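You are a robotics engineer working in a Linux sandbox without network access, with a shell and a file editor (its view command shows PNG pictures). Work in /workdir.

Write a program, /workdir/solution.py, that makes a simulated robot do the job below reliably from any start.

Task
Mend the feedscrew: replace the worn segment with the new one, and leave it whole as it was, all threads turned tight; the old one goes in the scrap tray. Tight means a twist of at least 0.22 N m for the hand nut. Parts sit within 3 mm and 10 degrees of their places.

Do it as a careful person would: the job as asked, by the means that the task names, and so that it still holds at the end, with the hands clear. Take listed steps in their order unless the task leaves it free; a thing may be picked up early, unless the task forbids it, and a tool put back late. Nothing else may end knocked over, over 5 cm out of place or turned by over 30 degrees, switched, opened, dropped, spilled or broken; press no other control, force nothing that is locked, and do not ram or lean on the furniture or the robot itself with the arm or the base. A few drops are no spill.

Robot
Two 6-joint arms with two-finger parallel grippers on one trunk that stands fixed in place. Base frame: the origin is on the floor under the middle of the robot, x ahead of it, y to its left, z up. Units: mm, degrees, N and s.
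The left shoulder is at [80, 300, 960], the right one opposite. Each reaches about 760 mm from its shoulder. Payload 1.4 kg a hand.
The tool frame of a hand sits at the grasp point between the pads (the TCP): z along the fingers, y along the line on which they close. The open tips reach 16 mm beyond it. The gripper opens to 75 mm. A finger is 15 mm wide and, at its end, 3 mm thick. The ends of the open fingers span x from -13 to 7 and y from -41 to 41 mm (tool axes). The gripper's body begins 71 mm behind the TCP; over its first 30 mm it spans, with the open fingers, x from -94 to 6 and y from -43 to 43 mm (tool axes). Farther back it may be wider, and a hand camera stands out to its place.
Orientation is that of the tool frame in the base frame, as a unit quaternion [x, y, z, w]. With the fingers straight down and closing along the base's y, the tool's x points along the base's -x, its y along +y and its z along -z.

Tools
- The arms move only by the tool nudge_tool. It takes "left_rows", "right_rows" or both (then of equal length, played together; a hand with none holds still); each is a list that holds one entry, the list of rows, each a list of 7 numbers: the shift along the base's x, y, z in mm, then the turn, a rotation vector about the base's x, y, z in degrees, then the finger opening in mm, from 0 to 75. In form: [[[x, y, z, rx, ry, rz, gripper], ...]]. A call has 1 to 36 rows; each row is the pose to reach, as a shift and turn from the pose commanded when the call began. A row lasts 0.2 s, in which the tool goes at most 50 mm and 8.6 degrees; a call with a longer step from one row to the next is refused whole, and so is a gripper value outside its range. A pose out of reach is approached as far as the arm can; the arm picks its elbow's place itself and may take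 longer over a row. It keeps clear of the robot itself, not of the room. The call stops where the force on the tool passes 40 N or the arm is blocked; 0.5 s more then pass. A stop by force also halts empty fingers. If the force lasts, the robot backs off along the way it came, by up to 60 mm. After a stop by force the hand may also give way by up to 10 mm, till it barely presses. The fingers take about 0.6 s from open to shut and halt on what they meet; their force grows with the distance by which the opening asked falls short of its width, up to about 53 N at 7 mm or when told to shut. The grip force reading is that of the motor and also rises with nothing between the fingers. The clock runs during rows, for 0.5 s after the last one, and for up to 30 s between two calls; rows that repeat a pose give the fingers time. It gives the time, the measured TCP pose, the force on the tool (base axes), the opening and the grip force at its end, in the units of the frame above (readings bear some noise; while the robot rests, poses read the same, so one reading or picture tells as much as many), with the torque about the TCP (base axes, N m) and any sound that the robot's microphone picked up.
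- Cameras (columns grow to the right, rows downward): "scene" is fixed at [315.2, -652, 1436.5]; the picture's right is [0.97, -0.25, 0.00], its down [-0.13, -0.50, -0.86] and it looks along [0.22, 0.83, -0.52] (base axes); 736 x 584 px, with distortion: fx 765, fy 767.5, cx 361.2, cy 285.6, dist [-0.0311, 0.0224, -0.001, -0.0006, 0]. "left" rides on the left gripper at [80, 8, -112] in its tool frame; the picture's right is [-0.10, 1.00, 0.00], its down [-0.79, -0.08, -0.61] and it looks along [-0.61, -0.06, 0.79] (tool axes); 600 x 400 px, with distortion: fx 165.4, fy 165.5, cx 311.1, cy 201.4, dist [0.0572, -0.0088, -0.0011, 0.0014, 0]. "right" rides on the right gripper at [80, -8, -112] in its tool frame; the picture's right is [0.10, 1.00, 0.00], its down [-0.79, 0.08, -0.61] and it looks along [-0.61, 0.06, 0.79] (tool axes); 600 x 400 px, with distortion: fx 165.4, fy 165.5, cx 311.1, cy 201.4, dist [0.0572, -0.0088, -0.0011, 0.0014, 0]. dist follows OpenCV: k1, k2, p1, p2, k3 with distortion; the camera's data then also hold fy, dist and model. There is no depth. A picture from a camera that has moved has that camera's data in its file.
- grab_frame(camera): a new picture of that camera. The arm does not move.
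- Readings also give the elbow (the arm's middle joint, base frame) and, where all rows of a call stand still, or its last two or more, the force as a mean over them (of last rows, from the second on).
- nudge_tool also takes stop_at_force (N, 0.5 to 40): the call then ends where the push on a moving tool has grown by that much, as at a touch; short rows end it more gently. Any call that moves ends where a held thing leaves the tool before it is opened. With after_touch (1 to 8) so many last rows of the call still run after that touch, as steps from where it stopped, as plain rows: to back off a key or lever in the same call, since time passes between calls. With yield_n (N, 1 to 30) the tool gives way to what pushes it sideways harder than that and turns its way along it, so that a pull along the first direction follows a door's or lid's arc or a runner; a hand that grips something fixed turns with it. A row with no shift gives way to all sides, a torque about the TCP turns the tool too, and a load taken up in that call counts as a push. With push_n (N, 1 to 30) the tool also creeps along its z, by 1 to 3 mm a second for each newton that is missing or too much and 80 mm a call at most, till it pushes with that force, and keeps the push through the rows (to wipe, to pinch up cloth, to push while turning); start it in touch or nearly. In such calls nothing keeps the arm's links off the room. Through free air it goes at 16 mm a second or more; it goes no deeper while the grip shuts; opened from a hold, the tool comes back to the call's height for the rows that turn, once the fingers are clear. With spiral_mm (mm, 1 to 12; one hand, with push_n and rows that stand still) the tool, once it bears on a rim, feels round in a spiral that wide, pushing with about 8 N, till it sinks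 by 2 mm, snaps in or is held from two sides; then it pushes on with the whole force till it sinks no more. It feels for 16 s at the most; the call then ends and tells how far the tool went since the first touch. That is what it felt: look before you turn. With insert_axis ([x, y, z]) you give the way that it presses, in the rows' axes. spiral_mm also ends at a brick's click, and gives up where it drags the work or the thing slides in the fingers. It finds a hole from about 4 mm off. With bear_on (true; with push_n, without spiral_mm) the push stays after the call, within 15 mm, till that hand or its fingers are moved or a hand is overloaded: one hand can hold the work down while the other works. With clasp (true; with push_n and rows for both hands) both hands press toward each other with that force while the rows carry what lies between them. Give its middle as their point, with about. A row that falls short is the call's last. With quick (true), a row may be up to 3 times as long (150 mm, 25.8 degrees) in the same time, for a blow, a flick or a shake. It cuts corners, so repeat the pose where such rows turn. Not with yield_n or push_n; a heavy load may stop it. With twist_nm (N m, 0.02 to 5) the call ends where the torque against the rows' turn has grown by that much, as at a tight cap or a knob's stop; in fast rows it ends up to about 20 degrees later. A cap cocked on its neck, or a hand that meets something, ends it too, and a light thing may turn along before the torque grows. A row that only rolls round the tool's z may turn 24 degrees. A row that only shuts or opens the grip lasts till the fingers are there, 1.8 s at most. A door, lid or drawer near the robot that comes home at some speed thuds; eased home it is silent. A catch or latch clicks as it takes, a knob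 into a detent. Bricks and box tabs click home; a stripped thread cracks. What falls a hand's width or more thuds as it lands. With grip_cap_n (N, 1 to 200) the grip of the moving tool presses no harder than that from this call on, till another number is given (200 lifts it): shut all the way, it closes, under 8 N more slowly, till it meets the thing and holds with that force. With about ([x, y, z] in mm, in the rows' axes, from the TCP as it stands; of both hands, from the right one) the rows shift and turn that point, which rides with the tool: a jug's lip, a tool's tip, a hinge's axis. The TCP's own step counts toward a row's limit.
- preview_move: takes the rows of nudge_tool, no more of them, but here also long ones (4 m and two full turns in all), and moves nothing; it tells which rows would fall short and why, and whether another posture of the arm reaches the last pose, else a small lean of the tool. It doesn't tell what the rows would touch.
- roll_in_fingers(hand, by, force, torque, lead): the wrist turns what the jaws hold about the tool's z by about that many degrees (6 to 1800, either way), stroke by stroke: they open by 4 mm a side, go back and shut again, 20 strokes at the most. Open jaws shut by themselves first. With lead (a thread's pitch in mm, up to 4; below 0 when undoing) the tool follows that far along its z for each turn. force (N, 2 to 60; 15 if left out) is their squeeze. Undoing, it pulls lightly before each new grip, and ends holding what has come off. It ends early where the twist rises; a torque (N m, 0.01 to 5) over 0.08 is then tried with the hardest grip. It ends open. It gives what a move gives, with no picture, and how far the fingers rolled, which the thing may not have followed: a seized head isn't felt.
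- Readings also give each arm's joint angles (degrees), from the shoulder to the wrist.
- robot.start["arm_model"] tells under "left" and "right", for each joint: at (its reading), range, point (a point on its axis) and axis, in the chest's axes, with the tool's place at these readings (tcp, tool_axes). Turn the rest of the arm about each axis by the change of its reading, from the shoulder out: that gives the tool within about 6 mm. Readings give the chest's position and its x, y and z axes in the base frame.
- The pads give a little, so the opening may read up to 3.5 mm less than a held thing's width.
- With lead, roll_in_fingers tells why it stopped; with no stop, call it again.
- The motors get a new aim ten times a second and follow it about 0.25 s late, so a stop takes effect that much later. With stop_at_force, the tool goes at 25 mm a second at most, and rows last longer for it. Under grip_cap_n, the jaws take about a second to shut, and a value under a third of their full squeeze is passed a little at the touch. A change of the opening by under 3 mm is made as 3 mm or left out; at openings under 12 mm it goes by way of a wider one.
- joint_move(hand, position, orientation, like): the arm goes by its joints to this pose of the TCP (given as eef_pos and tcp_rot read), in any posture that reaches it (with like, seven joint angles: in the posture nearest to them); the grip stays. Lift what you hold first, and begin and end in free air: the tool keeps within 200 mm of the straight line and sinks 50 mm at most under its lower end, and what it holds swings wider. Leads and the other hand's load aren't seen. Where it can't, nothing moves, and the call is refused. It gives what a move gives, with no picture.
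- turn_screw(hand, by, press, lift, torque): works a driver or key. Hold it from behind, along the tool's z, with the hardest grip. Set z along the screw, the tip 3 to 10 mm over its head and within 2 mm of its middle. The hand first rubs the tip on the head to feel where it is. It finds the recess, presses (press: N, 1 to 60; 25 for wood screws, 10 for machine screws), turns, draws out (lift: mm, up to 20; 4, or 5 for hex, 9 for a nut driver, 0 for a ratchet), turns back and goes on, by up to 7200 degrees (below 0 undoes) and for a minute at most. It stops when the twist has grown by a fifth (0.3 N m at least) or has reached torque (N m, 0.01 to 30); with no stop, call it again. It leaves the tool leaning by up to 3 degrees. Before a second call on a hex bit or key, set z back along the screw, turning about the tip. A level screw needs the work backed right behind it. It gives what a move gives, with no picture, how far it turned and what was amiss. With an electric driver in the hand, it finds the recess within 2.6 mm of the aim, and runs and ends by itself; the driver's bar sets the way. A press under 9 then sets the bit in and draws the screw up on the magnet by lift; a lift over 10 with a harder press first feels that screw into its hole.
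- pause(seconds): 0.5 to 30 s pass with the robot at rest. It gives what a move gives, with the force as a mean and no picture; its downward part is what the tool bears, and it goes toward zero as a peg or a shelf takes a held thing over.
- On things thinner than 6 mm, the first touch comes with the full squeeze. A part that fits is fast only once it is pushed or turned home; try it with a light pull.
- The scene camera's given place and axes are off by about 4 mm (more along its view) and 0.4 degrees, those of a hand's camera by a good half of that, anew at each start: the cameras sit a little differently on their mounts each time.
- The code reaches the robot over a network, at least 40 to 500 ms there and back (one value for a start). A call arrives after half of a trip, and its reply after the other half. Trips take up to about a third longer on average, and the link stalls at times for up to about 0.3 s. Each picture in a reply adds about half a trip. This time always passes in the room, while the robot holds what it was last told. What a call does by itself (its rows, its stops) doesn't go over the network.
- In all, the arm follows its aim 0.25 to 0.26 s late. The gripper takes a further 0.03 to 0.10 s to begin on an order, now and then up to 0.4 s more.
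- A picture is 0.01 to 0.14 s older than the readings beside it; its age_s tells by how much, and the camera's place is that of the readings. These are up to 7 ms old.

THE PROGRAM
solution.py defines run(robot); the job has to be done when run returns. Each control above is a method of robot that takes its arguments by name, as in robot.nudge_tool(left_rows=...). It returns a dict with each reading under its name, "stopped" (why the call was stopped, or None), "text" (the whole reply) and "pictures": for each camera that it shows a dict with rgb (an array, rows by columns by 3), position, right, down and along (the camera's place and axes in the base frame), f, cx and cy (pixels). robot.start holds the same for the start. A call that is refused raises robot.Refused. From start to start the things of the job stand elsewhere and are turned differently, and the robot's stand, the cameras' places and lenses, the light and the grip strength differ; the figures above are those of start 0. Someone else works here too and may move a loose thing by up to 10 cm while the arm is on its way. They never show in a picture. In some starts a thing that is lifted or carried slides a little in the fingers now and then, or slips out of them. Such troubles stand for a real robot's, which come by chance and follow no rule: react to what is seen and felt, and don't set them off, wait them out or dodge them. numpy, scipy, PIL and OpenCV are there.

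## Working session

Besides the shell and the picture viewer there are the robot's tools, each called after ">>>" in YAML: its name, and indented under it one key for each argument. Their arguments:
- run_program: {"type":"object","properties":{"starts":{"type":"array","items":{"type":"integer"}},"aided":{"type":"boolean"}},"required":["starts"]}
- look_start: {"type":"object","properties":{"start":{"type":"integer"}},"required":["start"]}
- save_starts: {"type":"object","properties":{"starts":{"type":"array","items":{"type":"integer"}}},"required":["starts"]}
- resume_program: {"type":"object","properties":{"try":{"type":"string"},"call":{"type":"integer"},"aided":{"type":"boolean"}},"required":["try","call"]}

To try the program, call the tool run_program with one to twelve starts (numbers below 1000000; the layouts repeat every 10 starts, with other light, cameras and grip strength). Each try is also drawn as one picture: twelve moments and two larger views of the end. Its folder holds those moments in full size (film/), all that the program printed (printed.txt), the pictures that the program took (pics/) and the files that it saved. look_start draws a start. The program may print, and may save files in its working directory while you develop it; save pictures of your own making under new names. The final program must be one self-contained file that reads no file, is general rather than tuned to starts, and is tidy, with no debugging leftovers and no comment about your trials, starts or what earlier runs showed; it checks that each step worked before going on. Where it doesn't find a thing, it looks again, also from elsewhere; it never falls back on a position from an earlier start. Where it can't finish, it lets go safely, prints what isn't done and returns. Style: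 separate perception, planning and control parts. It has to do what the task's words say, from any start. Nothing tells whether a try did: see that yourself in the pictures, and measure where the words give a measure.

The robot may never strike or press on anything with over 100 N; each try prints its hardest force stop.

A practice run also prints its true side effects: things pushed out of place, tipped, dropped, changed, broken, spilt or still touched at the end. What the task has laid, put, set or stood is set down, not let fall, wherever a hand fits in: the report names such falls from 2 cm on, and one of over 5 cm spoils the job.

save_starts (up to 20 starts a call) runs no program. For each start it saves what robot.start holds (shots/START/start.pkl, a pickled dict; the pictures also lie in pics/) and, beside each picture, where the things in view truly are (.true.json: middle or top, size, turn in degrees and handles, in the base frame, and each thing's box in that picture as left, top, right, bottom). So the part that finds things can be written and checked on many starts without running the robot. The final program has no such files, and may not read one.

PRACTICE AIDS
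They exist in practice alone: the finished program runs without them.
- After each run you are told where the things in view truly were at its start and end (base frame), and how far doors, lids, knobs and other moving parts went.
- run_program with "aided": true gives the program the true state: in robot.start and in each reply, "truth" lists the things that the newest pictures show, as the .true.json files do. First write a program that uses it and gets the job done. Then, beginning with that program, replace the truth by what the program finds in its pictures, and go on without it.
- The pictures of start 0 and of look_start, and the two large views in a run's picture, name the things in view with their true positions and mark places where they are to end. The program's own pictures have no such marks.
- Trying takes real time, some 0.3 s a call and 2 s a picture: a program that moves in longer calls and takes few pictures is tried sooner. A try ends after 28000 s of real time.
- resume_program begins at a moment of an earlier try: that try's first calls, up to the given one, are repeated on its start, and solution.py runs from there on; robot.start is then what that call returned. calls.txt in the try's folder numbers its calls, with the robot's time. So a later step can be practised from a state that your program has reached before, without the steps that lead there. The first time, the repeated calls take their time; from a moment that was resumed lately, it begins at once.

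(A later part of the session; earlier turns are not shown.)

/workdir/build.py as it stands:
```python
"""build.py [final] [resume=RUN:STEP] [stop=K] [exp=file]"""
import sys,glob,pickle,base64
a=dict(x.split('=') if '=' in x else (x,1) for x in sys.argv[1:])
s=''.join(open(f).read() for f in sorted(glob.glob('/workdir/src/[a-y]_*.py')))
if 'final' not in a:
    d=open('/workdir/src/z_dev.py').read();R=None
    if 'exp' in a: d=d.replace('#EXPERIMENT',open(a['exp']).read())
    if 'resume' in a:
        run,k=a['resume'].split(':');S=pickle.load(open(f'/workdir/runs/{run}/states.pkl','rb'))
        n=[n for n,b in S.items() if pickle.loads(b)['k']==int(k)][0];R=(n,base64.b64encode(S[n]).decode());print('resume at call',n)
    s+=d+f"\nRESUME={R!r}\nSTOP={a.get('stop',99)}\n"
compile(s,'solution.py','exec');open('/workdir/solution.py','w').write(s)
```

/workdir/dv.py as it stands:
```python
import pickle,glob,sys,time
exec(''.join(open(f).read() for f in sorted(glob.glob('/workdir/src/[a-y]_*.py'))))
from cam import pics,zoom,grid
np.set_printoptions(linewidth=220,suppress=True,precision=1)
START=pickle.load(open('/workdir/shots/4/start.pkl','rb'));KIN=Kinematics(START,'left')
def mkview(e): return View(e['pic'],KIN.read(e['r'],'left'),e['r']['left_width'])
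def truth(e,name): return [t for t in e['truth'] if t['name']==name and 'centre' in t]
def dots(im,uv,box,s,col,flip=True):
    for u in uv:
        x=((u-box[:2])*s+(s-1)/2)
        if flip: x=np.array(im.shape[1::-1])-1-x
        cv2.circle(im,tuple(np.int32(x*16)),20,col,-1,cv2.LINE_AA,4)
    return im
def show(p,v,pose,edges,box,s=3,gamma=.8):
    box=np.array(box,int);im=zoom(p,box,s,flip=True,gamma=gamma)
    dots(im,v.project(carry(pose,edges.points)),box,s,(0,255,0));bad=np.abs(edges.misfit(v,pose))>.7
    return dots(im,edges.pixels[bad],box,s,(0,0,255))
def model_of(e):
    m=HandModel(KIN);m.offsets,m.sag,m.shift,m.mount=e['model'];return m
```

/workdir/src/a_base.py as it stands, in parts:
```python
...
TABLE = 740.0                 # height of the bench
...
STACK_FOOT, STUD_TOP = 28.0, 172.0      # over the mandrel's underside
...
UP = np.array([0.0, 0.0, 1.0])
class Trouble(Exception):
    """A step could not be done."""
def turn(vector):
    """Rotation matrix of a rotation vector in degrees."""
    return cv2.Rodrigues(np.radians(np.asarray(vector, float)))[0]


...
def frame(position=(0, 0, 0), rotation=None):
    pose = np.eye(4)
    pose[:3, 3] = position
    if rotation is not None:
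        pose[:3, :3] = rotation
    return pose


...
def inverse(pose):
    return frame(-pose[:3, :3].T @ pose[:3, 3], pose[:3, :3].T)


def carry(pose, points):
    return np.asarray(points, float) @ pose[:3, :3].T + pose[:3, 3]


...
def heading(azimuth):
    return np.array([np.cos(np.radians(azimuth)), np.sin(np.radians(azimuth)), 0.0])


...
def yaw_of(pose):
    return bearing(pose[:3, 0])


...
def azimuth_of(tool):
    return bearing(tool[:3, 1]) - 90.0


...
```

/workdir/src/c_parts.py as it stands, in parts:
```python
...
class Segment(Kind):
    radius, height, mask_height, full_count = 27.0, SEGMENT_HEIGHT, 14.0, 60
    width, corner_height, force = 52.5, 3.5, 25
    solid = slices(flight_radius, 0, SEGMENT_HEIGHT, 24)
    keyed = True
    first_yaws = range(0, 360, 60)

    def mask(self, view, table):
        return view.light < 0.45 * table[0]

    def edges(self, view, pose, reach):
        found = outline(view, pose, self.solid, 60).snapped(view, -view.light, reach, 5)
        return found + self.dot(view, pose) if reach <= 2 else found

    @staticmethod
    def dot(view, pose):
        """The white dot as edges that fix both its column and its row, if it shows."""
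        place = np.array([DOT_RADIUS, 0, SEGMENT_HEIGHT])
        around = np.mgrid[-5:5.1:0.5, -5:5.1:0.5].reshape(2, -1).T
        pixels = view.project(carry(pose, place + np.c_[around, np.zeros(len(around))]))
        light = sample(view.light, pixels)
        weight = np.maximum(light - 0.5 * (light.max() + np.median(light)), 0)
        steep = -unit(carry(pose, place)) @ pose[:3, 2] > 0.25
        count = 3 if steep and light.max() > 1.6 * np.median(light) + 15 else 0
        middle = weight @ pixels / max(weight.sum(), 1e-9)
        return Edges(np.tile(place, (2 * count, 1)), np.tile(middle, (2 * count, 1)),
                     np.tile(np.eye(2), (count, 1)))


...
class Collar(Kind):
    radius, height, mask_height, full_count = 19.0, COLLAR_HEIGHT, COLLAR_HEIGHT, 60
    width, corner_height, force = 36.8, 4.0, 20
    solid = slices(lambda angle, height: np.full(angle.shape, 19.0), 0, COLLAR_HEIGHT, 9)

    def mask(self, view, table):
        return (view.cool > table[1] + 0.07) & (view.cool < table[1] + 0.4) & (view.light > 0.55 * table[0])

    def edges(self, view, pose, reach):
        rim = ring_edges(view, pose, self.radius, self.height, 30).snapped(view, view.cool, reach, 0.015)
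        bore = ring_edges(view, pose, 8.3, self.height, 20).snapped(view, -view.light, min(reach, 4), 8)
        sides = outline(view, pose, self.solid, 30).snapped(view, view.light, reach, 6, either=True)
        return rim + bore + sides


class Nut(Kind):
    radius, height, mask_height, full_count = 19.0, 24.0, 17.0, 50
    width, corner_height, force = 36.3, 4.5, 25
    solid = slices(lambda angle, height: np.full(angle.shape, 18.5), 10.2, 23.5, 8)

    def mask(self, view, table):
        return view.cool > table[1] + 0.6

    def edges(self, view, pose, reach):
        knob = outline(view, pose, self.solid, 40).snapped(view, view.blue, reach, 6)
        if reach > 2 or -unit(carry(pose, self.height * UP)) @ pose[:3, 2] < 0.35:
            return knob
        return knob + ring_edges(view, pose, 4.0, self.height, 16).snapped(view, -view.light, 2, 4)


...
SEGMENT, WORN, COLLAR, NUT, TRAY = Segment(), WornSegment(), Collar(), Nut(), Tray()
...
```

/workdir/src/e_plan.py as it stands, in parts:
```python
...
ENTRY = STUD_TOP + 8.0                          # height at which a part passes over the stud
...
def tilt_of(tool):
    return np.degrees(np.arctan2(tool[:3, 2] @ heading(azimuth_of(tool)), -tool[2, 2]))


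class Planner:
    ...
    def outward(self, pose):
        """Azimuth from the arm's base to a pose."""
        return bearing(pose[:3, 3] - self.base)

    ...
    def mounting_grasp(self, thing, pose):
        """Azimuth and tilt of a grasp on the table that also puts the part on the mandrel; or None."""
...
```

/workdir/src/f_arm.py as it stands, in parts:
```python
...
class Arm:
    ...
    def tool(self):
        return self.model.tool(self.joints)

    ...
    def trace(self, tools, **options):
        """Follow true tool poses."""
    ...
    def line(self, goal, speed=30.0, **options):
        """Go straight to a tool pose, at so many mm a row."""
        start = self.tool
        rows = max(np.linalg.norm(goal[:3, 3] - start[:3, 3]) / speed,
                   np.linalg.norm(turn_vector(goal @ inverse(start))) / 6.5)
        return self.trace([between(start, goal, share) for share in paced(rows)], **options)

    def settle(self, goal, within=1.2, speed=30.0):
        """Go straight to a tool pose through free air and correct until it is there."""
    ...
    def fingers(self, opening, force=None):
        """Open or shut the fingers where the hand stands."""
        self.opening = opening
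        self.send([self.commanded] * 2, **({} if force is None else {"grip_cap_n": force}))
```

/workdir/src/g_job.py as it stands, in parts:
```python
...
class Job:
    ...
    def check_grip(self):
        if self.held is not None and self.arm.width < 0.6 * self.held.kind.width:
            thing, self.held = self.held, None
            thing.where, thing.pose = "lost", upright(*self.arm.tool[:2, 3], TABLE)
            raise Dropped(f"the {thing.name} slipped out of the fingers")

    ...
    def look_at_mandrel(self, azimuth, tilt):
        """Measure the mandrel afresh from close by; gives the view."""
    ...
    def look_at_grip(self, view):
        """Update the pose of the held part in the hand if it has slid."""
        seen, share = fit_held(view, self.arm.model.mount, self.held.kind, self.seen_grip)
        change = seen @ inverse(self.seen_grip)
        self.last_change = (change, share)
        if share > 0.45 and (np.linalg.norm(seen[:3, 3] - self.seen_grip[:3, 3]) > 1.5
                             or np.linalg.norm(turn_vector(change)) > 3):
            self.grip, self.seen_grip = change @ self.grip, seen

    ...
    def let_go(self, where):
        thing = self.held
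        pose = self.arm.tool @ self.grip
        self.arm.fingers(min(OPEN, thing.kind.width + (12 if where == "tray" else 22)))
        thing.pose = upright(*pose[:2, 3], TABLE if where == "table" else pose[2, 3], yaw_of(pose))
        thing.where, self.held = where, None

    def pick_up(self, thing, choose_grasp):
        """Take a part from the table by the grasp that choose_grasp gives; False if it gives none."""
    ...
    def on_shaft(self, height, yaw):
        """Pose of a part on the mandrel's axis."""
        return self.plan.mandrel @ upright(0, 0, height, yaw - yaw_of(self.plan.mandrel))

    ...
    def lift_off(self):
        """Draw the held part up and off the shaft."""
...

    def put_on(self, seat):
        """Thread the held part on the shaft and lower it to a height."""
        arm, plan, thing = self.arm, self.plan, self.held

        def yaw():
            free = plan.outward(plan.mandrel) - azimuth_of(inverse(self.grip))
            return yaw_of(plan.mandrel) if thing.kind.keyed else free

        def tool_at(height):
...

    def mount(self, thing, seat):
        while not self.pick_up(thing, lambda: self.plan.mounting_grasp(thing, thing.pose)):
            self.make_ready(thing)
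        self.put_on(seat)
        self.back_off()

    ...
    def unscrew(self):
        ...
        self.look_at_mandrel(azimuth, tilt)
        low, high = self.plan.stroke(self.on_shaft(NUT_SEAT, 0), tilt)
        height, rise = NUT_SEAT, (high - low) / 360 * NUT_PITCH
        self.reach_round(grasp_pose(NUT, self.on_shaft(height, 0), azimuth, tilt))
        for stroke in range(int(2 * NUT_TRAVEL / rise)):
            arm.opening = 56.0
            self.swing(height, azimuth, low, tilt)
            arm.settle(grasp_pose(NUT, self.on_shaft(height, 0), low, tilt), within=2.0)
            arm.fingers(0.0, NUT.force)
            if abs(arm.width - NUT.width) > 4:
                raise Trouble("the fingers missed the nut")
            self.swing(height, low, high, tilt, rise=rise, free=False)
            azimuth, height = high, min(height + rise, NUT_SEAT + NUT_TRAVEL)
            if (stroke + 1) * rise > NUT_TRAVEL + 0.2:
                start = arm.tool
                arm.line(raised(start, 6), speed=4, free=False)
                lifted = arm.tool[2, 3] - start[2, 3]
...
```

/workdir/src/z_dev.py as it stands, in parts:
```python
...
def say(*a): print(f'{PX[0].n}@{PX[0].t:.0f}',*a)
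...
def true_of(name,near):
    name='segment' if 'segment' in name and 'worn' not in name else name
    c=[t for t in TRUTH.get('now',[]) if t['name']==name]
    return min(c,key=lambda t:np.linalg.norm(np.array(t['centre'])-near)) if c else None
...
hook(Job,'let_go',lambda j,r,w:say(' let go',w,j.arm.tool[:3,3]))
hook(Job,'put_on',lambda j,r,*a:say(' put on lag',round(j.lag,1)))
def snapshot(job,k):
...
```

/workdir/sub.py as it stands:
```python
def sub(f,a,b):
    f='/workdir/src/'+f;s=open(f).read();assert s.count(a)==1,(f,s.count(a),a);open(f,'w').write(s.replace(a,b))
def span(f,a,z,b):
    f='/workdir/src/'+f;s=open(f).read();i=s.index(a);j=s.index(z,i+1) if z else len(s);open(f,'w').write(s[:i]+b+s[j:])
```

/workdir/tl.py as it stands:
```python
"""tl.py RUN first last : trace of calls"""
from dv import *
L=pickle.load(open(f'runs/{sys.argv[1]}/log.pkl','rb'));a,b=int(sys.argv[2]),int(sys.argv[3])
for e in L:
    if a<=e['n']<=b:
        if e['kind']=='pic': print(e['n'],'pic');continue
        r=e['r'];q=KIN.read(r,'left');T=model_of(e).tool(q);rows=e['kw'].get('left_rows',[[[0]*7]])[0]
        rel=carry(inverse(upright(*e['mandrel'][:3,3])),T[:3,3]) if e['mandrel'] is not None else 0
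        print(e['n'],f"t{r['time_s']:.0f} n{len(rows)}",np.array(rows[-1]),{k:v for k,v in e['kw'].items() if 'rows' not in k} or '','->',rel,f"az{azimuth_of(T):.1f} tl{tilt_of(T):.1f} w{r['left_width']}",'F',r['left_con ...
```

View /workdir/v/a.png

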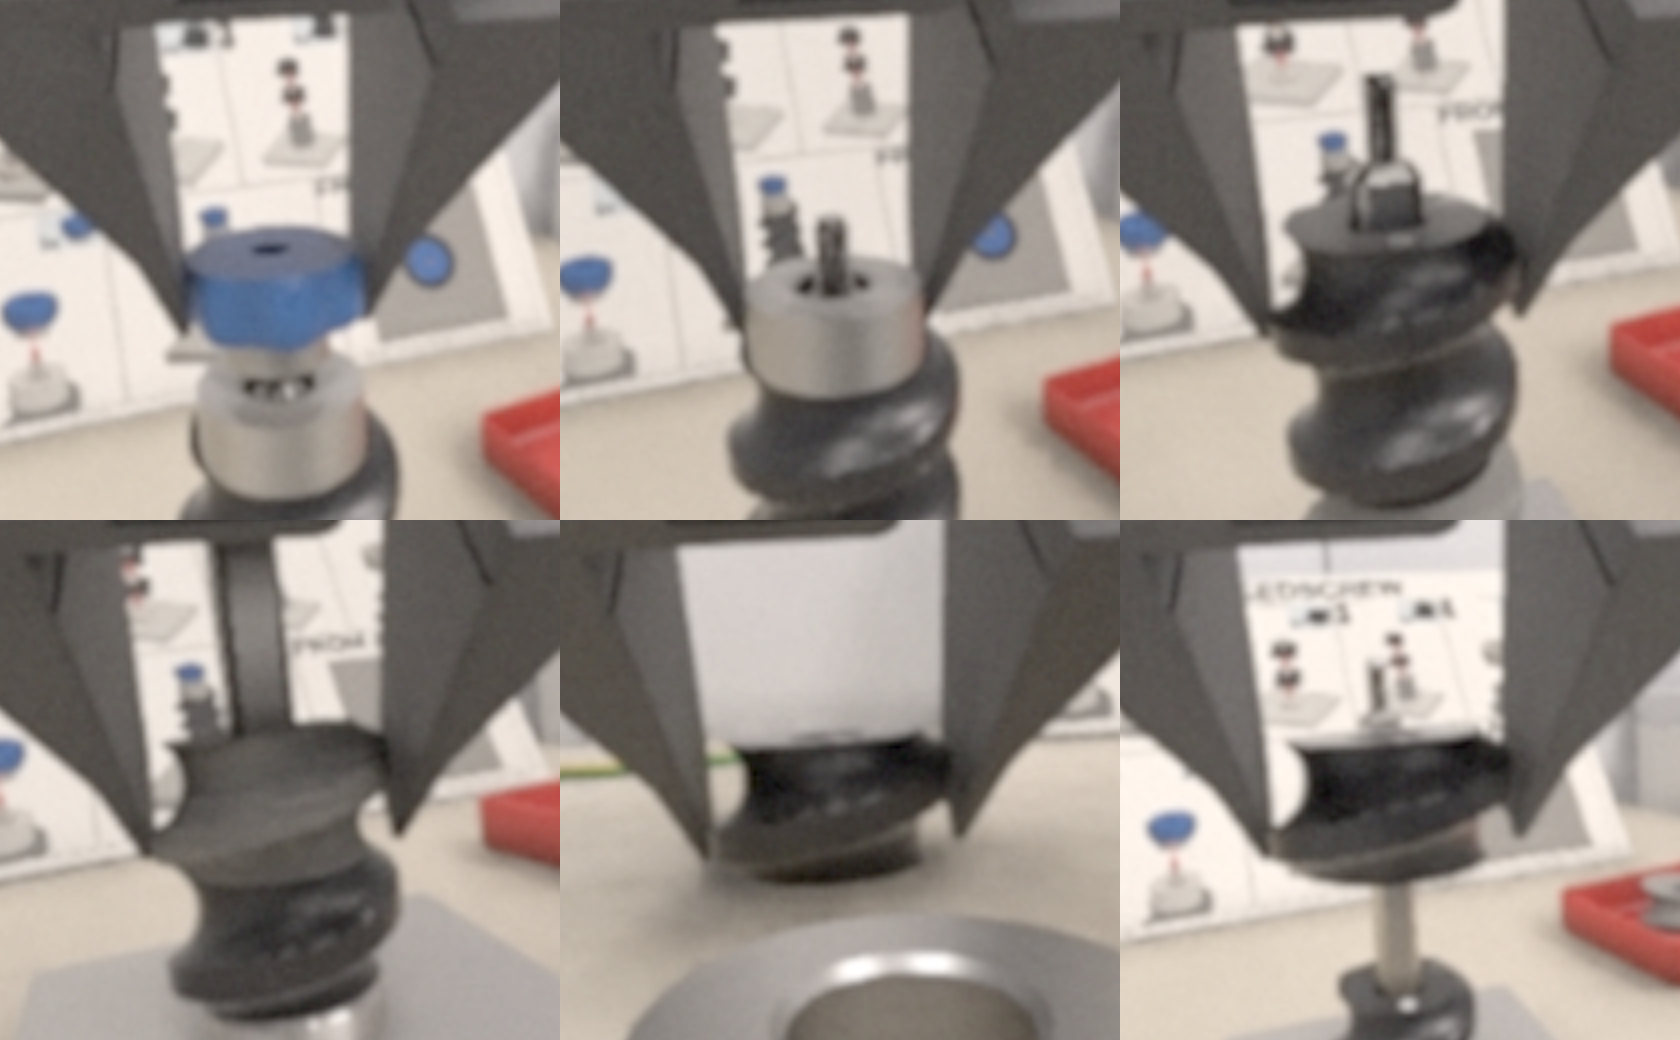

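```bash
cd /workdir; cat > x1.py <<'E'
def experiment(job):
    arm,plan,thing=job.arm,job.plan,job.new
    job.pick_up(thing,lambda: plan.mounting_grasp(thing,thing.pose))
    Y=yaw_of(plan.mandrel)
    def at(h,dy=0,dp=0):
        t=job.on_shaft(h,Y+dy);a=azimuth_of(t@inverse(job.grip))
        return frame(t[:3,3],turn(dp*np.cross(UP,heading(a)))@t[:3,:3])@inverse(job.grip)
    job.look_at_mandrel(azimuth_of(at(ENTRY)),tilt_of(at(ENTRY)));Y=yaw_of(plan.mandrel)
    arm.line(frame(-55*heading(azimuth_of(at(ENTRY))))@at(ENTRY+3));arm.line(at(ENTRY+1));arm.settle(at(STUD_TOP+3))
    def rep(tag,h):
        t=true_of('segment',carry(arm.tool@job.grip,[0,0,14]));m=true_of('mandrel',plan.mandrel[:3,3])
        say(tag,'lag',round(arm.tool[2,3]-at(h)[2,3],1),'w',arm.width,'true',np.array(t['centre'])-[*m['centre'][:2],754],t['yaw']-m['yaw'],t['tilt'],'Fz',arm.reply['left_contact_force'][2])
    for dy,dp in [(0,0),(3,0),(-3,0),(6,0),(-6,0),(10,0),(-10,0),(0,3),(0,-3)]:
        arm.line(at(160,dy,dp),speed=6,free=False);rep(f'{dy} {dp} above',160)
        arm.line(at(143,dy,dp),speed=4,free=False);rep('      in',143)
        arm.line(at(160,dy,dp),speed=6,free=False)
    return True
E
python build.py resume=013_start21:12 exp=x1.py
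```

```text
resume at call 193
```

>>> resume_program:
  try: "013_start21"
  call: 193
  aided: true

```text
start 21: the program ran to its end; ended at 494 s after 39 calls; force stops 0; side effects: screw segment is still touched; picture: runs/014_start21/film.png
truly, at the start (base frame, mm): mandrel middle [517.0, 212.0, 826.0], turned -93.0 degrees; segment middle [517.0, 212.0, 782.0], turned -93.0 degrees; segment middle [536.0, 382.0, 754.0], turned -64.0 degrees; segment middle [517.0, 212.0, 839.0], turned -93.0 degrees; segment middle [517.0, 212.0, 867.0], turned -93.0 degrees; end collar middle [517.0, 212.0, 889.0], turned -93.0 degrees; hand nut middle [517.0, 212.0, 909.0], turned -93.0 degrees; worn segment middle [517.0, 212.0, 810.0], turned -93.0 degrees; scrap tray top [621.0, 6.0, 744.0], turned -83.0 degrees; lab beaker middle [550.0, -460.0, 917.0], turned -90.0 degrees; green plug middle [707.0, 435.0, 747.0], turned -180.0 degrees; scrap tray middle [621.0, 6.0, 754.0], turned -83.0 degrees; top left counter drawer middle [622.0, -520.0, 744.0], slid to 0.0 (shut 0.0, open 445.0); yellow plug middle [749.0, 427.0, 747.0], turned 0.0 degrees; lab bottle middle [720.0, -350.0, 938.0], turned -90.0 degrees; cap middle [720.0, -350.0, 999.0], turned -90.0 degrees
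truly, at the end (base frame, mm): mandrel middle [518.0, 212.0, 826.0], turned -93.0 degrees; segment middle [518.0, 212.0, 782.0], turned -93.0 degrees; segment middle [517.0, 212.0, 915.0], turned -93.0 degrees; segment middle [431.0, -33.0, 754.0], turned -124.0 degrees; segment middle [445.0, 471.0, 754.0], turned -59.0 degrees; end collar middle [438.0, 359.0, 748.0], turned -73.0 degrees; hand nut middle [430.0, 61.0, 752.0], turned 116.0 degrees; worn segment middle [619.0, 9.0, 758.0], turned -108.0 degrees; scrap tray top [621.0, 6.0, 744.0], turned -83.0 degrees; scrap tray middle [621.0, 6.0, 754.0], turned -83.0 degrees; lab beaker middle [550.0, -460.0, 917.0], turned -90.0 degrees; green plug middle [707.0, 435.0, 747.0], turned -180.0 degrees; yellow plug middle [749.0, 427.0, 747.0], turned 0.0 degrees; leaflet middle [867.0, 148.0, 873.0], turned -90.0 degrees
truly, parts that move: top left counter drawer slides from 0 (shut) to 445 (open) mm: 0 at the start, 0 to 0 on the way, 0 at the end
195@430  look new segment True [535.3 383.9] err [-0.7  1.9  1.4] yaw -2 tilt 0
199@436  shut new segment True w 52.8 az 5 seen [-1.7 -0.1  1.2] [ 0.2  0.8 -0.7]
202@442  mandrel err [-1.  -1.1  0.3] yaw 0 tilt 0
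206@448 0 0 above lag -0.9 w 52.5 true [  0.  -2. 161.] 1.0 1 Fz 1.0
207@450       in lag 5.2 w 52.2 true [  2.   0. 150.] 0.0 6 Fz 5.3
209@453 3 0 above lag -0.8 w 52.2 true [  0.  -1. 161.] 3.0 6 Fz -2.5
210@455       in lag 6.0 w 52.2 true [  2.   0. 151.] 3.0 5 Fz 4.1
212@458 -3 0 above lag -0.7 w 52.2 true [ -1.  -3. 161.] -3.0 5 Fz -2.2
213@460       in lag 5.9 w 52.0 true [  2.  -1. 151.] -3.0 6 Fz 4.6
215@464 6 0 above lag -1.4 w 52.0 true [ -1.   0. 160.] 6.0 7 Fz -0.9
216@466       in lag 5.7 w 52.0 true [  2.   0. 151.] 6.0 6 Fz 5.1
218@469 -6 0 above lag -2.6 w 52.0 true [  0.  -2. 159.] -6.0 7 Fz -1.4
219@471       in lag 5.8 w 52.0 true [  2.  -1. 151.] -6.0 6 Fz 4.4
221@474 10 0 above lag -2.4 w 52.0 true [  0.  -1. 160.] 9.0 7 Fz -0.6
222@476       in lag 6.0 w 52.0 true [  2.   0. 151.] 10.0 6 Fz 4.1
224@480 -10 0 above lag -1.8 w 52.0 true [  0.  -2. 160.] -10.0 7 Fz -1.6
225@482       in lag 4.8 w 52.0 true [  2.   0. 150.] -10.0 8 Fz 3.4
227@485 0 3 above lag -2.6 w 52.0 true [  0.   0. 159.] -1.0 12 Fz -0.8
228@487       in lag 6.4 w 51.8 true [  2.   0. 152.] 0.0 8 Fz 4.3
230@490 0 -3 above lag -0.7 w 51.8 true [ -2.  -1. 162.] 0.0 5 Fz -0.7
231@492       in lag 6.6 w 51.8 true [  2.  -1. 152.] 0.0 7 Fz 3.3
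232@494 end cpu 1
```

```bash
cd /workdir; cat > x1.py <<'E'
def experiment(job):
    arm,plan,thing=job.arm,job.plan,job.new
    SEGMENT.force=200
    job.pick_up(thing,lambda: plan.mounting_grasp(thing,thing.pose))
    Y=yaw_of(plan.mandrel)
    def at(h,dy=0,dx=0,ds=0):
        t=job.on_shaft(h,Y+dy);a=azimuth_of(t@inverse(job.grip))
        return frame(dx*heading(a)+ds*heading(a+90))@t@inverse(job.grip)
    job.look_at_mandrel(azimuth_of(at(ENTRY)),tilt_of(at(ENTRY)));Y=yaw_of(plan.mandrel)
    arm.line(frame(-55*heading(azimuth_of(at(ENTRY))))@at(ENTRY+3));arm.line(at(ENTRY+1));arm.settle(at(STUD_TOP+3))
    def rep(tag,h):
        t=true_of('segment',carry(arm.tool@job.grip,[0,0,14]));m=true_of('mandrel',plan.mandrel[:3,3])
        say(tag,'lag',round(arm.tool[2,3]-at(h)[2,3],1),'w',arm.width,'true',np.array(t['centre'])-[*m['centre'][:2],754],t['yaw']-m['yaw'],t['tilt'],'F',arm.reply['left_contact_force'])
    for dy,dx,ds in [(0,-1.5,0),(0,0,0),(0,1.5,0),(0,0,2),(4,0,0),(-8,0,0)]:
        arm.line(at(160,dy,dx,ds),speed=6,free=False);rep(f'{dy} {dx} {ds} above',160)
        arm.line(at(146,dy,dx,ds),speed=4,free=False);rep('      in',146)
        for k in range(2):
            h=146+arm.tool[2,3]-at(146)[2,3]
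            if h<147.5: break
            arm.trace([at(h-1,dy+5*np.sin(a/2),dx+2*np.cos(a),ds+2*np.sin(a)) for a in np.linspace(0,4*np.pi,17)]+[at(h-1,dy,dx,ds)],free=False,push=2+2*k);rep('      wig',146)
        arm.line(at(160,dy,dx,ds),speed=6,free=False)
    return True
E
python build.py resume=013_start21:12 exp=x1.py
```

```text
resume at call 193
```

>>> resume_program:
  try: "013_start21"
  call: 193
  aided: true

```text
start 21: the program ran to its end; ended at 505 s after 36 calls; force stops 0; side effects: screw segment is still touched; picture: runs/015_start21/film.png
truly, at the start (base frame, mm): mandrel middle [517.0, 212.0, 826.0], turned -93.0 degrees; segment middle [517.0, 212.0, 782.0], turned -93.0 degrees; segment middle [536.0, 382.0, 754.0], turned -64.0 degrees; segment middle [517.0, 212.0, 839.0], turned -93.0 degrees; segment middle [517.0, 212.0, 867.0], turned -93.0 degrees; end collar middle [517.0, 212.0, 889.0], turned -93.0 degrees; hand nut middle [517.0, 212.0, 909.0], turned -93.0 degrees; worn segment middle [517.0, 212.0, 810.0], turned -93.0 degrees; scrap tray top [621.0, 6.0, 744.0], turned -83.0 degrees; lab beaker middle [550.0, -460.0, 917.0], turned -90.0 degrees; green plug middle [707.0, 435.0, 747.0], turned -180.0 degrees; scrap tray middle [621.0, 6.0, 754.0], turned -83.0 degrees; top left counter drawer middle [622.0, -520.0, 744.0], slid to 0.0 (shut 0.0, open 445.0); yellow plug middle [749.0, 427.0, 747.0], turned 0.0 degrees; lab bottle middle [720.0, -350.0, 938.0], turned -90.0 degrees; cap middle [720.0, -350.0, 999.0], turned -90.0 degrees
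truly, at the end (base frame, mm): mandrel middle [518.0, 212.0, 826.0], turned -93.0 degrees; segment middle [518.0, 212.0, 782.0], turned -93.0 degrees; segment middle [517.0, 212.0, 913.0], turned -100.0 degrees; segment middle [431.0, -33.0, 754.0], turned -124.0 degrees; segment middle [445.0, 471.0, 754.0], turned -59.0 degrees; end collar middle [438.0, 359.0, 748.0], turned -73.0 degrees; hand nut middle [430.0, 61.0, 752.0], turned 116.0 degrees; worn segment middle [619.0, 9.0, 758.0], turned -108.0 degrees; scrap tray top [621.0, 6.0, 744.0], turned -83.0 degrees; scrap tray middle [621.0, 6.0, 754.0], turned -83.0 degrees; lab beaker middle [550.0, -460.0, 917.0], turned -90.0 degrees; green plug middle [707.0, 435.0, 747.0], turned -180.0 degrees; yellow plug middle [749.0, 427.0, 747.0], turned 0.0 degrees; leaflet middle [867.0, 148.0, 873.0], turned -90.0 degrees
truly, parts that move: top left counter drawer slides from 0 (shut) to 445 (open) mm: 0 at the start, 0 to 0 on the way, 0 at the end
195@430  look new segment True [535.3 384.1] err [-0.7  2.1  1.4] yaw -2 tilt 0
199@436  shut new segment True w 52.5 az 5 seen [-0.8 -0.1  0.2] [-2.2  1.8 -2.5]
202@441  mandrel err [-0.9 -1.2  0.2] yaw -0 tilt 0
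206@448 0 -1.5 0 above lag -1.6 w 52.5 true [ -1.  -1. 160.] 1.0 1 F [0.4, 0.6, 1.0]
207@450       in lag 3.5 w 52.5 true [  0.  -1. 151.] 1.0 1 F [-0.8, 1.0, 4.7]
208@454       wig lag -4.1 w 52.5 true [  0.   0. 143.] 1.0 0 F [6.4, -0.1, -1.1]
210@458 0 0 0 above lag -1.8 w 52.5 true [ -1.  -1. 159.] 1.0 1 F [-3.6, 1.3, -0.4]
211@460       in lag 3.6 w 52.5 true [  0.  -1. 151.] 1.0 0 F [-2.0, 0.4, 4.3]
212@464       wig lag -4.6 w 52.5 true [  0.   0. 142.] 1.0 1 F [4.4, -0.4, -1.5]
214@467 0 1.5 0 above lag -1.2 w 52.5 true [  1.  -2. 160.] 1.0 1 F [-4.0, 1.0, -0.3]
215@469       in lag 3.7 w 52.2 true [  1.  -1. 152.] 1.0 2 F [-2.8, 0.9, 4.5]
216@474       wig lag -6.4 w 52.2 true [  0.   0. 141.] 0.0 2 F [3.2, 0.0, -2.6]
218@477 0 0 2 above lag -0.8 w 52.2 true [  1.  -1. 161.] 1.0 2 F [3.9, -1.9, -1.3]
219@479       in lag 2.7 w 52.2 true [  0.   0. 151.] 0.0 1 F [-2.8, -0.1, 5.0]
220@483       wig lag -6.2 w 52.2 true [  0.   0. 141.] 1.0 2 F [5.4, -1.2, -1.9]
222@487 4 0 0 above lag 1.0 w 52.2 true [  1.  -1. 162.] 5.0 2 F [-0.7, 0.3, -2.4]
223@489       in lag 2.8 w 52.2 true [  0.   0. 151.] 5.0 2 F [-1.5, 1.1, 5.1]
224@493       wig lag -5.2 w 52.0 true [  0.   0. 142.] 5.0 2 F [5.5, -0.3, -0.9]
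226@497 -8 0 0 above lag -2.9 w 52.0 true [  0.  -3. 159.] -8.0 2 F [-3.1, -0.2, -0.1]
227@498       in lag 3.7 w 52.0 true [  0.  -1. 152.] -7.0 2 F [-2.2, -0.2, 6.5]
228@503       wig lag -5.7 w 52.0 true [  0.   0. 142.] -7.0 3 F [5.6, -0.4, -1.8]
229@505 end cpu 1
```

```bash
cd /workdir; python - <<'E'
from sub import *
span('g_job.py',"    def put_on(","    def mount(",'''    def held_height(self):
        return (self.arm.tool @ self.grip)[2, 3] - TABLE

    def lower(self, tool_at, goal):
        """Lower the held part along the shaft, wriggling it where it catches; gives its height."""
        arm, tries = self.arm, 0
        while tries < 3 and self.held_height() > goal + 1.2:
            before = self.held_height()
            aim = max(goal - 0.5, before - 12)
            arm.line(tool_at(aim), speed=5, free=False)
            self.check_grip()
            height = self.held_height()
            if height - aim > 2.5:
                radius = 2.0 + 0.8 * tries
                circles = [tool_at(height - 1, radius * heading(a), 5 * np.sin(np.radians(a / 2)))
                           for a in range(0, 721, 45)]
                arm.trace(circles + [tool_at(height - 1)], free=False, push=1.8 + 0.6 * tries)
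                self.check_grip()
            tries = tries + 1 if before - self.held_height() < 2.0 else 0
        return self.held_height()

    def put_on(self, seat):
        """Thread the held part on the shaft and lower it to a height."""
        arm, plan, thing = self.arm, self.plan, self.held

        def tool_at(height, aside=0.0, twist=0.0):
            free = plan.outward(plan.mandrel) - azimuth_of(inverse(self.grip))
            yaw = yaw_of(plan.mandrel) if thing.kind.keyed else free
            return frame(aside) @ self.on_shaft(height, yaw + twist) @ inverse(self.grip)

        for attempt in range(4):
            tool = tool_at(ENTRY)
            self.look_at_grip(self.look_at_mandrel(azimuth_of(tool), tilt_of(tool)))
            arm.line(frame(-55 * heading(azimuth_of(tool))) @ tool_at(ENTRY + 3))
            arm.line(tool_at(ENTRY + 1))
            arm.settle(tool_at(STUD_TOP + 3), within=1.0, speed=10)
            self.lag = self.lower(tool_at, seat) - seat
            if self.lag < 3:
                arm.line(tool_at(seat - 1), free=False, push=1.0)
                self.let_go("stack")
                return
            self.lift_off()
        raise Trouble(f"the {thing.name} does not go onto the shaft")

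''')
sub('g_job.py',"if share > 0.45 and","if share > 45 and")
sub('c_parts.py',"52.5, 3.5, 25","52.5, 3.5, 200")
sub('c_parts.py',"36.8, 4.0, 20","36.8, 4.0, 200")
sub('c_parts.py',"36.3, 4.5, 25","36.3, 4.5, 200")
sub('g_job.py',"arm.fingers(0.0, NUT.force)","arm.fingers(0.0, 25)")
sub('z_dev.py',"say(' put on lag',round(j.lag,1))","say(' put on lag',round(j.lag,1),[(t['name'][:3],int(t['centre'][2]),int(t['yaw'])) for t in TRUTH.get('now',[]) if np.linalg.norm(t['centre'][:2]-j.plan.mandrel[:2,3])<20])")
E
python build.py resume=013_start21:12
```

```text
resume at call 193
```

>>> resume_program:
  try: "013_start21"
  call: 193
  aided: true

```text
start 21: the program ran to its end; ended at 492 s after 30 calls; force stops 0; side effects: screw segment is still touched; picture: runs/016_start21/film.png
truly, at the start (base frame, mm): mandrel middle [517.0, 212.0, 826.0], turned -93.0 degrees; segment middle [517.0, 212.0, 782.0], turned -93.0 degrees; segment middle [536.0, 382.0, 754.0], turned -64.0 degrees; segment middle [517.0, 212.0, 839.0], turned -93.0 degrees; segment middle [517.0, 212.0, 867.0], turned -93.0 degrees; end collar middle [517.0, 212.0, 889.0], turned -93.0 degrees; hand nut middle [517.0, 212.0, 909.0], turned -93.0 degrees; worn segment middle [517.0, 212.0, 810.0], turned -93.0 degrees; scrap tray top [621.0, 6.0, 744.0], turned -83.0 degrees; lab beaker middle [550.0, -460.0, 917.0], turned -90.0 degrees; green plug middle [707.0, 435.0, 747.0], turned -180.0 degrees; scrap tray middle [621.0, 6.0, 754.0], turned -83.0 degrees; top left counter drawer middle [622.0, -520.0, 744.0], slid to 0.0 (shut 0.0, open 445.0); yellow plug middle [749.0, 427.0, 747.0], turned 0.0 degrees; lab bottle middle [720.0, -350.0, 938.0], turned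 -90.0 degrees; cap middle [720.0, -350.0, 999.0], turned -90.0 degrees
truly, at the end (base frame, mm): mandrel middle [518.0, 212.0, 826.0], turned -93.0 degrees; segment middle [518.0, 212.0, 782.0], turned -93.0 degrees; segment middle [518.0, 213.0, 896.0], turned -102.0 degrees; segment middle [431.0, -33.0, 754.0], turned -124.0 degrees; segment middle [445.0, 471.0, 754.0], turned -59.0 degrees; end collar middle [438.0, 359.0, 748.0], turned -73.0 degrees; hand nut middle [430.0, 61.0, 752.0], turned 116.0 degrees; worn segment middle [619.0, 9.0, 758.0], turned -108.0 degrees; scrap tray top [621.0, 6.0, 744.0], turned -83.0 degrees; scrap tray middle [621.0, 6.0, 754.0], turned -83.0 degrees; green plug middle [707.0, 435.0, 747.0], turned -180.0 degrees; lab beaker middle [550.0, -460.0, 917.0], turned -90.0 degrees; yellow plug middle [749.0, 427.0, 747.0], turned 0.0 degrees; leaflet middle [867.0, 148.0, 873.0], turned -90.0 degrees
truly, parts that move: top left counter drawer slides from 0 (shut) to 445 (open) mm: 0 at the start, 0 to 0 on the way, 0 at the end
193@425 == 12 mount new segment
195@430  look new segment True [535.6 383.7] err [-0.4  1.7  1.5] yaw 7 tilt 0
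202@440  shut new segment True w 52.5 az 5 seen [-1.4 -0.1 -0.2] [4.1 1.6 2.8]
205@445  mandrel err [-1.6 -2.3  0.1] yaw -0 tilt 0
205@445  grip change [-1.4 -0.3  1.7] [ 1.  -1.3  0.5] sh 0.63 err [-3.2 -0.5 -1.3] yaw 7 tilt 0
Traceback (most recent call last):
  File "solution.py", line 1635, in g
    r=f(self,*a,**k);after(self,r,*a);return r
  File "solution.py", line 1529, in put_on
    self.lift_off()
    ~~~~~~~~~~~~~^^
  File "solution.py", line 1472, in lift_off
    raise Trouble(f"the {self.held.name} sticks on the shaft")
<run_path>.Trouble: the new segment sticks on the shaft
223@492 end cpu 1
```

```bash
cd /workdir; cat >> tl.py <<'E'
        if e['truth'] and e['held']:
            c=carry(T@e['grip'],[0,0,10]);t=min([t for t in e['truth'] if 'centre' in t and t['name']!='mandrel'],key=lambda t:np.linalg.norm(t['centre']-c));m=truth(e,'mandrel')
            print('      true',t['name'],t['centre']-np.array([*m[0]['centre'][:2],740]) if m else t['centre'],t['yaw']-(m[0]['yaw'] if m else 0),t['tilt'])
E
python tl.py 016_start21 206 223
```

```text
206 t447 n6 [26.5 -9.3 61.2  0.1 -1.   1.   0. ]  -> [-59.3  21.8 202.5] az-21.0 tl46.5 w52.5 F [-0.5, 1.3, -2.3] Mz -0.06 
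      true segment [-52.  17. 199.] -7.0 1
207 t448 n5 [ 51.  -19.4 -15.3   0.3   1.6   0.    0. ]  -> [ -7.7   2.4 196.2] az-21.0 tl46.0 w52.5 F [-4.7, 1.3, -1.1] Mz -0.04 
      true segment [ -1.  -2. 192.] -7.0 1
208 t450 n4 [-0.7  0.1 -5.6 -0.7 -0.4 -0.3  0. ]  -> [ -6.2   3.  194.2] az-20.8 tl46.9 w52.5 F [1.9, 0.4, 1.5] Mz 0.0 
      true segment [  1.  -2. 190.] -7.0 1
209 t451 n6 [ -1.   -2.2 -15.4   0.3   0.2  -0.8   0. ]  -> [ -6.5   1.3 181.1] az-21.2 tl46.7 w52.5 F [0.7, 0.9, 2.1] Mz 0.01 
      true segment [  1.  -2. 177.] -7.0 1
210 t453 n6 [  0.    2.3 -13.2  -0.4   0.2   0.7   0. ]  -> [ -5.5   3.  171.4] az-20.9 tl46.9 w52.5 F [0.5, 0.1, 5.0] Mz 0.01 
      true segment [  1.  -2. 168.] -7.0 1
211 t455 n6 [-0.8 -2.6 -9.8  0.   0.  -0.3  0. ]  -> [ -4.9   1.9 169.4] az-21.0 tl47.7 w51.8 F [-2.8, 0.8, 7.2] Mz -0.05 
      true segment [  2.  -2. 167.] -9.0 5
212 t459 n19 [-5.   4.  11.9  0.9  0.5  0.8  0. ]  -> [ -6.5   4.4 163.1] az-20.8 tl46.2 w51.8 F [6.0, 1.1, -1.4] Mz -0.07 
      true segment [  0.   1. 160.] -9.0 6
213 t461 n6 [  4.7  -4.  -20.4  -0.9  -0.5  -0.8   0. ]  -> [ -6.    4.  159.9] az-20.8 tl46.9 w51.5 F [-2.8, 1.2, 5.6] Mz 0.06 
      true segment [  0.   1. 158.] -9.0 6
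214 t465 n19 [-4.8  4.  10.7  0.9  0.5  0.8  0. ]  -> [ -6.5   4.3 158.9] az-21.0 tl46.6 w51.5 F [1.4, 1.0, 0.3] Mz -0.03 
      true segment [  0.   1. 157.] -9.0 5
215 t467 n6 [  4.7  -4.  -14.9  -0.9  -0.5  -0.8   0. ]  -> [ -6.3   4.4 156.7] az-20.8 tl47.1 w50.8 F [-2.9, 0.8, 5.6] Mz 0.01 
      true segment [  0.   1. 156.] -9.0 8
216 t472 n19 [-4.7  4.  11.7  0.9  0.5  0.8  0. ]  -> [ -6.5   4.7 156.4] az-21.2 tl46.8 w50.5 F [2.2, 0.6, 0.9] Mz -0.06 
      true segment [  0.   1. 156.] -9.0 8
217 t473 n6 [  4.7  -4.  -14.2  -0.9  -0.5  -0.8   0. ]  -> [ -6.    4.6 155.2] az-21.1 tl47.2 w49.8 F [-6.7, 2.5, 9.4] Mz 0.01 
      true segment [  0.   1. 155.] -9.0 9
218 t478 n19 [-4.7  4.  12.8  0.9  0.5  0.8  0. ]  -> [ -6.3   5.1 156. ] az-21.1 tl46.9 w49.8 F [3.2, 0.5, 2.2] Mz -0.06 
      true segment [  0.   1. 156.] -9.0 9
219 t480 n6 [  4.7  -4.  -13.2  -0.9  -0.5  -0.8   0. ]  -> [ -6.2   4.7 155.2] az-21.1 tl47.1 w49.5 F [-5.7, 2.4, 7.4] Mz 0.0 
      true segment [  0.   1. 156.] -9.0 9
220 t484 n19 [-7.4  4.5  9.8  1.1  1.3  0.8  0. ]  -> [ -6.3   5.2 155.6] az-21.4 tl46.7 w49.5 F [2.0, 0.5, 2.1] Mz -0.01 
      true segment [  0.   1. 156.] -9.0 9
221 t486 n6 [  7.4  -4.5 -10.2  -1.1  -1.3  -0.8   0. ]  -> [ -5.7   4.6 155.2] az-21.3 tl47.0 w49.5 F [-6.6, 2.8, 9.3] Mz -0.04 
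      true segment [  0.   1. 156.] -9.0 10
222 t490 n19 [-10.1   5.1   6.9   1.2   2.    0.8   0. ]  -> [ -6.3   5.5 155.7] az-21.2 tl46.7 w49.5 F [2.2, 0.0, 2.9] Mz 0.0 
      true segment [  0.   1. 156.] -9.0 10
223 t492 n4 [14.1  0.3 29.7  0.5 -4.  -0.5  0. ]  -> [ -5.9   5.9 156.7] az-21.3 tl46.5 w49.5 F [2.2, -2.2, -6.6] Mz 0.01 
      true segment [  0.   1. 156.] -9.0 10
```

```bash
cd /workdir; cat > x1.py <<'E'
def experiment(job):
    arm,plan,thing=job.arm,job.plan,job.new
    job.pick_up(thing,lambda: plan.mounting_grasp(thing,thing.pose))
    Y=yaw_of(plan.mandrel)
    def at(h,dy=0,dx=0,ds=0):
        t=job.on_shaft(h,Y+dy);a=azimuth_of(t@inverse(job.grip))
        return frame(dx*heading(a)+ds*heading(a+90))@t@inverse(job.grip)
    job.look_at_mandrel(azimuth_of(at(ENTRY)),tilt_of(at(ENTRY)));Y=yaw_of(plan.mandrel)
    arm.line(frame(-55*heading(azimuth_of(at(ENTRY))))@at(ENTRY+3));arm.line(at(ENTRY+1));arm.settle(at(STUD_TOP+3))
    def tr(): return true_of('segment',carry(arm.tool@job.grip,[0,0,14])),true_of('mandrel',plan.mandrel[:3,3])
    t,m=tr();Y-=t['yaw']-m['yaw']
    def rep(tag):
        t,m=tr();return f"{job.held_height():.0f}/{t['centre'][2]-754:.0f},y{t['yaw']-m['yaw']:.0f},t{t['tilt']}"
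    for dy in [0,4,-4,8,-8]:
        arm.line(at(158,dy),speed=6,free=False);out=[]
        for k in range(7):
            h=job.held_height()
            if h<125: break
            arm.trace([at(h-1,dy,1.5*np.cos(a),1.5*np.sin(a)) for a in np.linspace(0,2*np.pi,9)]+[at(h-1,dy)],free=False,push=2);out.append(rep(''))
        say(dy,*out)
        while job.held_height()<150: arm.line(at(job.held_height()+12,dy),speed=6,free=False);out=rep('');say('   up',out)
    return True
E
python build.py resume=013_start21:12 exp=x1.py
```

```text
resume at call 193
```

>>> resume_program:
  try: "013_start21"
  call: 193
  aided: true

```text
start 21: the program ran to its end; ended at 585 s after 79 calls; force stops 0; side effects: screw segment is still touched; picture: runs/017_start21/film.png
truly, at the start (base frame, mm): mandrel middle [517.0, 212.0, 826.0], turned -93.0 degrees; segment middle [517.0, 212.0, 782.0], turned -93.0 degrees; segment middle [536.0, 382.0, 754.0], turned -64.0 degrees; segment middle [517.0, 212.0, 839.0], turned -93.0 degrees; segment middle [517.0, 212.0, 867.0], turned -93.0 degrees; end collar middle [517.0, 212.0, 889.0], turned -93.0 degrees; hand nut middle [517.0, 212.0, 909.0], turned -93.0 degrees; worn segment middle [517.0, 212.0, 810.0], turned -93.0 degrees; scrap tray top [621.0, 6.0, 744.0], turned -83.0 degrees; lab beaker middle [550.0, -460.0, 917.0], turned -90.0 degrees; green plug middle [707.0, 435.0, 747.0], turned -180.0 degrees; scrap tray middle [621.0, 6.0, 754.0], turned -83.0 degrees; top left counter drawer middle [622.0, -520.0, 744.0], slid to 0.0 (shut 0.0, open 445.0); yellow plug middle [749.0, 427.0, 747.0], turned 0.0 degrees; lab bottle middle [720.0, -350.0, 938.0], turned -90.0 degrees; cap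 middle [720.0, -350.0, 999.0], turned -90.0 degrees
truly, at the end (base frame, mm): mandrel middle [518.0, 212.0, 826.0], turned -93.0 degrees; segment middle [518.0, 212.0, 782.0], turned -93.0 degrees; segment middle [517.0, 212.0, 904.0], turned -101.0 degrees; segment middle [431.0, -33.0, 754.0], turned -124.0 degrees; segment middle [445.0, 471.0, 754.0], turned -59.0 degrees; end collar middle [438.0, 359.0, 748.0], turned -73.0 degrees; hand nut middle [430.0, 61.0, 752.0], turned 116.0 degrees; worn segment middle [619.0, 9.0, 758.0], turned -108.0 degrees; scrap tray top [621.0, 6.0, 744.0], turned -83.0 degrees; scrap tray middle [621.0, 6.0, 754.0], turned -83.0 degrees; lab beaker middle [550.0, -460.0, 917.0], turned -90.0 degrees; green plug middle [707.0, 435.0, 747.0], turned -180.0 degrees; yellow plug middle [749.0, 427.0, 747.0], turned 0.0 degrees; leaflet middle [867.0, 148.0, 873.0], turned -90.0 degrees
truly, parts that move: top left counter drawer slides from 0 (shut) to 445 (open) mm: 0 at the start, 0 to 0 on the way, 0 at the end
195@430  look new segment True [535.6 383.7] err [-0.4  1.7  1.5] yaw 7 tilt 0
199@436  shut new segment True w 52.5 az 5 seen [ 0.  -0.1 -1. ] [3.7 2.8 3. ]
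202@441  mandrel err [-1.4 -1.9 -0.2] yaw -0 tilt 0
211@461 0 150/150,y0,t0 141/142,y0,t1 133/134,y0,t1 126/127,y0,t0 118/119,y0,t0
212@463    up 128/129,y0,t0
213@464    up 138/138,y0,t0
214@466    up 148/148,y0,t0
215@467    up 158/159,y0,t1
221@483 4 151/152,y4,t1 143/144,y4,t0 135/135,y4,t1 127/127,y4,t0 120/120,y4,t0
222@484    up 130/130,y4,t1
223@486    up 140/141,y4,t1
224@487    up 149/150,y4,t1
225@489    up 160/160,y4,t1
231@504 -4 149/150,y-4,t1 142/142,y-4,t1 134/135,y-4,t1 128/129,y-4,t1 121/121,y-4,t1
232@506    up 132/132,y-4,t1
233@508    up 141/141,y-4,t1
234@509    up 151/152,y-4,t1
241@527 8 153/154,y7,t1 145/146,y8,t1 137/138,y8,t1 132/133,y8,t1 127/127,y8,t1 123/123,y8,t1
242@529    up 128/128,y8,t1
243@530    up 138/139,y8,t1
244@532    up 148/148,y8,t1
245@534    up 159/159,y7,t1
253@555 -8 150/151,y-8,t1 142/143,y-8,t1 136/136,y-8,t1 131/131,y-8,t1 128/129,y-8,t1 127/127,y-8,t1 125/126,y-8,t1
254@556    up 128/127,y-8,t1
255@558    up 129/128,y-8,t1
256@560    up 129/129,y-8,t1
257@561    up 129/129,y-8,t1
258@563    up 130/130,y-8,t1
259@564    up 130/130,y-8,t2
260@566    up 131/130,y-8,t2
261@568    up 131/131,y-8,t2
262@569    up 131/131,y-8,t2
263@571    up 132/132,y-8,t2
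264@572    up 132/132,y-8,t2
265@574    up 132/132,y-8,t2
266@576    up 133/133,y-8,t2
267@577    up 133/133,y-8,t2
268@579    up 134/134,y-8,t2
269@580    up 135/134,y-8,t2
270@582    up 136/136,y-8,t2
271@583    up 140/140,y-8,t2
272@585    up 150/150,y-8,t2
272@585 end cpu 2
```

```bash
cd /workdir; python - <<'E'
from sub import *
span('g_job.py',"    def lower(","    def put_on(",'''    def slide(self, tool_at, goal):
        """Wriggle the held part along the shaft with a light push; gives the height it gets to."""
        sense = np.sign(goal - self.held_height())
        twist = 0.0
        for tries, shift in enumerate((0, 0, 6, -6, 12, -12)):
            radius, push = min(1.5 + 0.7 * tries, 3.5), min(2.0 + 0.3 * tries, 3.0)
            twist = shift if self.held.kind.keyed else 0.0
            while True:
                before = self.held_height()
                circle = [tool_at(before + sense, radius * heading(a), twist) for a in range(0, 361, 45)]
                self.arm.trace(circle + [tool_at(before + sense, 0.0, twist)], free=False, push=-sense * push)
                self.check_grip()
                height = self.held_height()
                stalled = sense * (height - before) < 2.0
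                if sense * (goal - height) < (3.0 if stalled else 0.0):
                    return height
                if stalled:
                    break
                radius, push = 1.5, 2.0
        return height

''')
sub('g_job.py',"self.lag = self.lower(tool_at, seat) - seat","self.lag = self.slide(tool_at, seat) - seat")
sub('g_job.py',"                arm.line(tool_at(seat - 1), free=False, push=1.0)\n","")
sub('g_job.py',"        twist = 0.0\n        for tries","        for tries")
E
python build.py resume=013_start21:12
```

```text
resume at call 193
```

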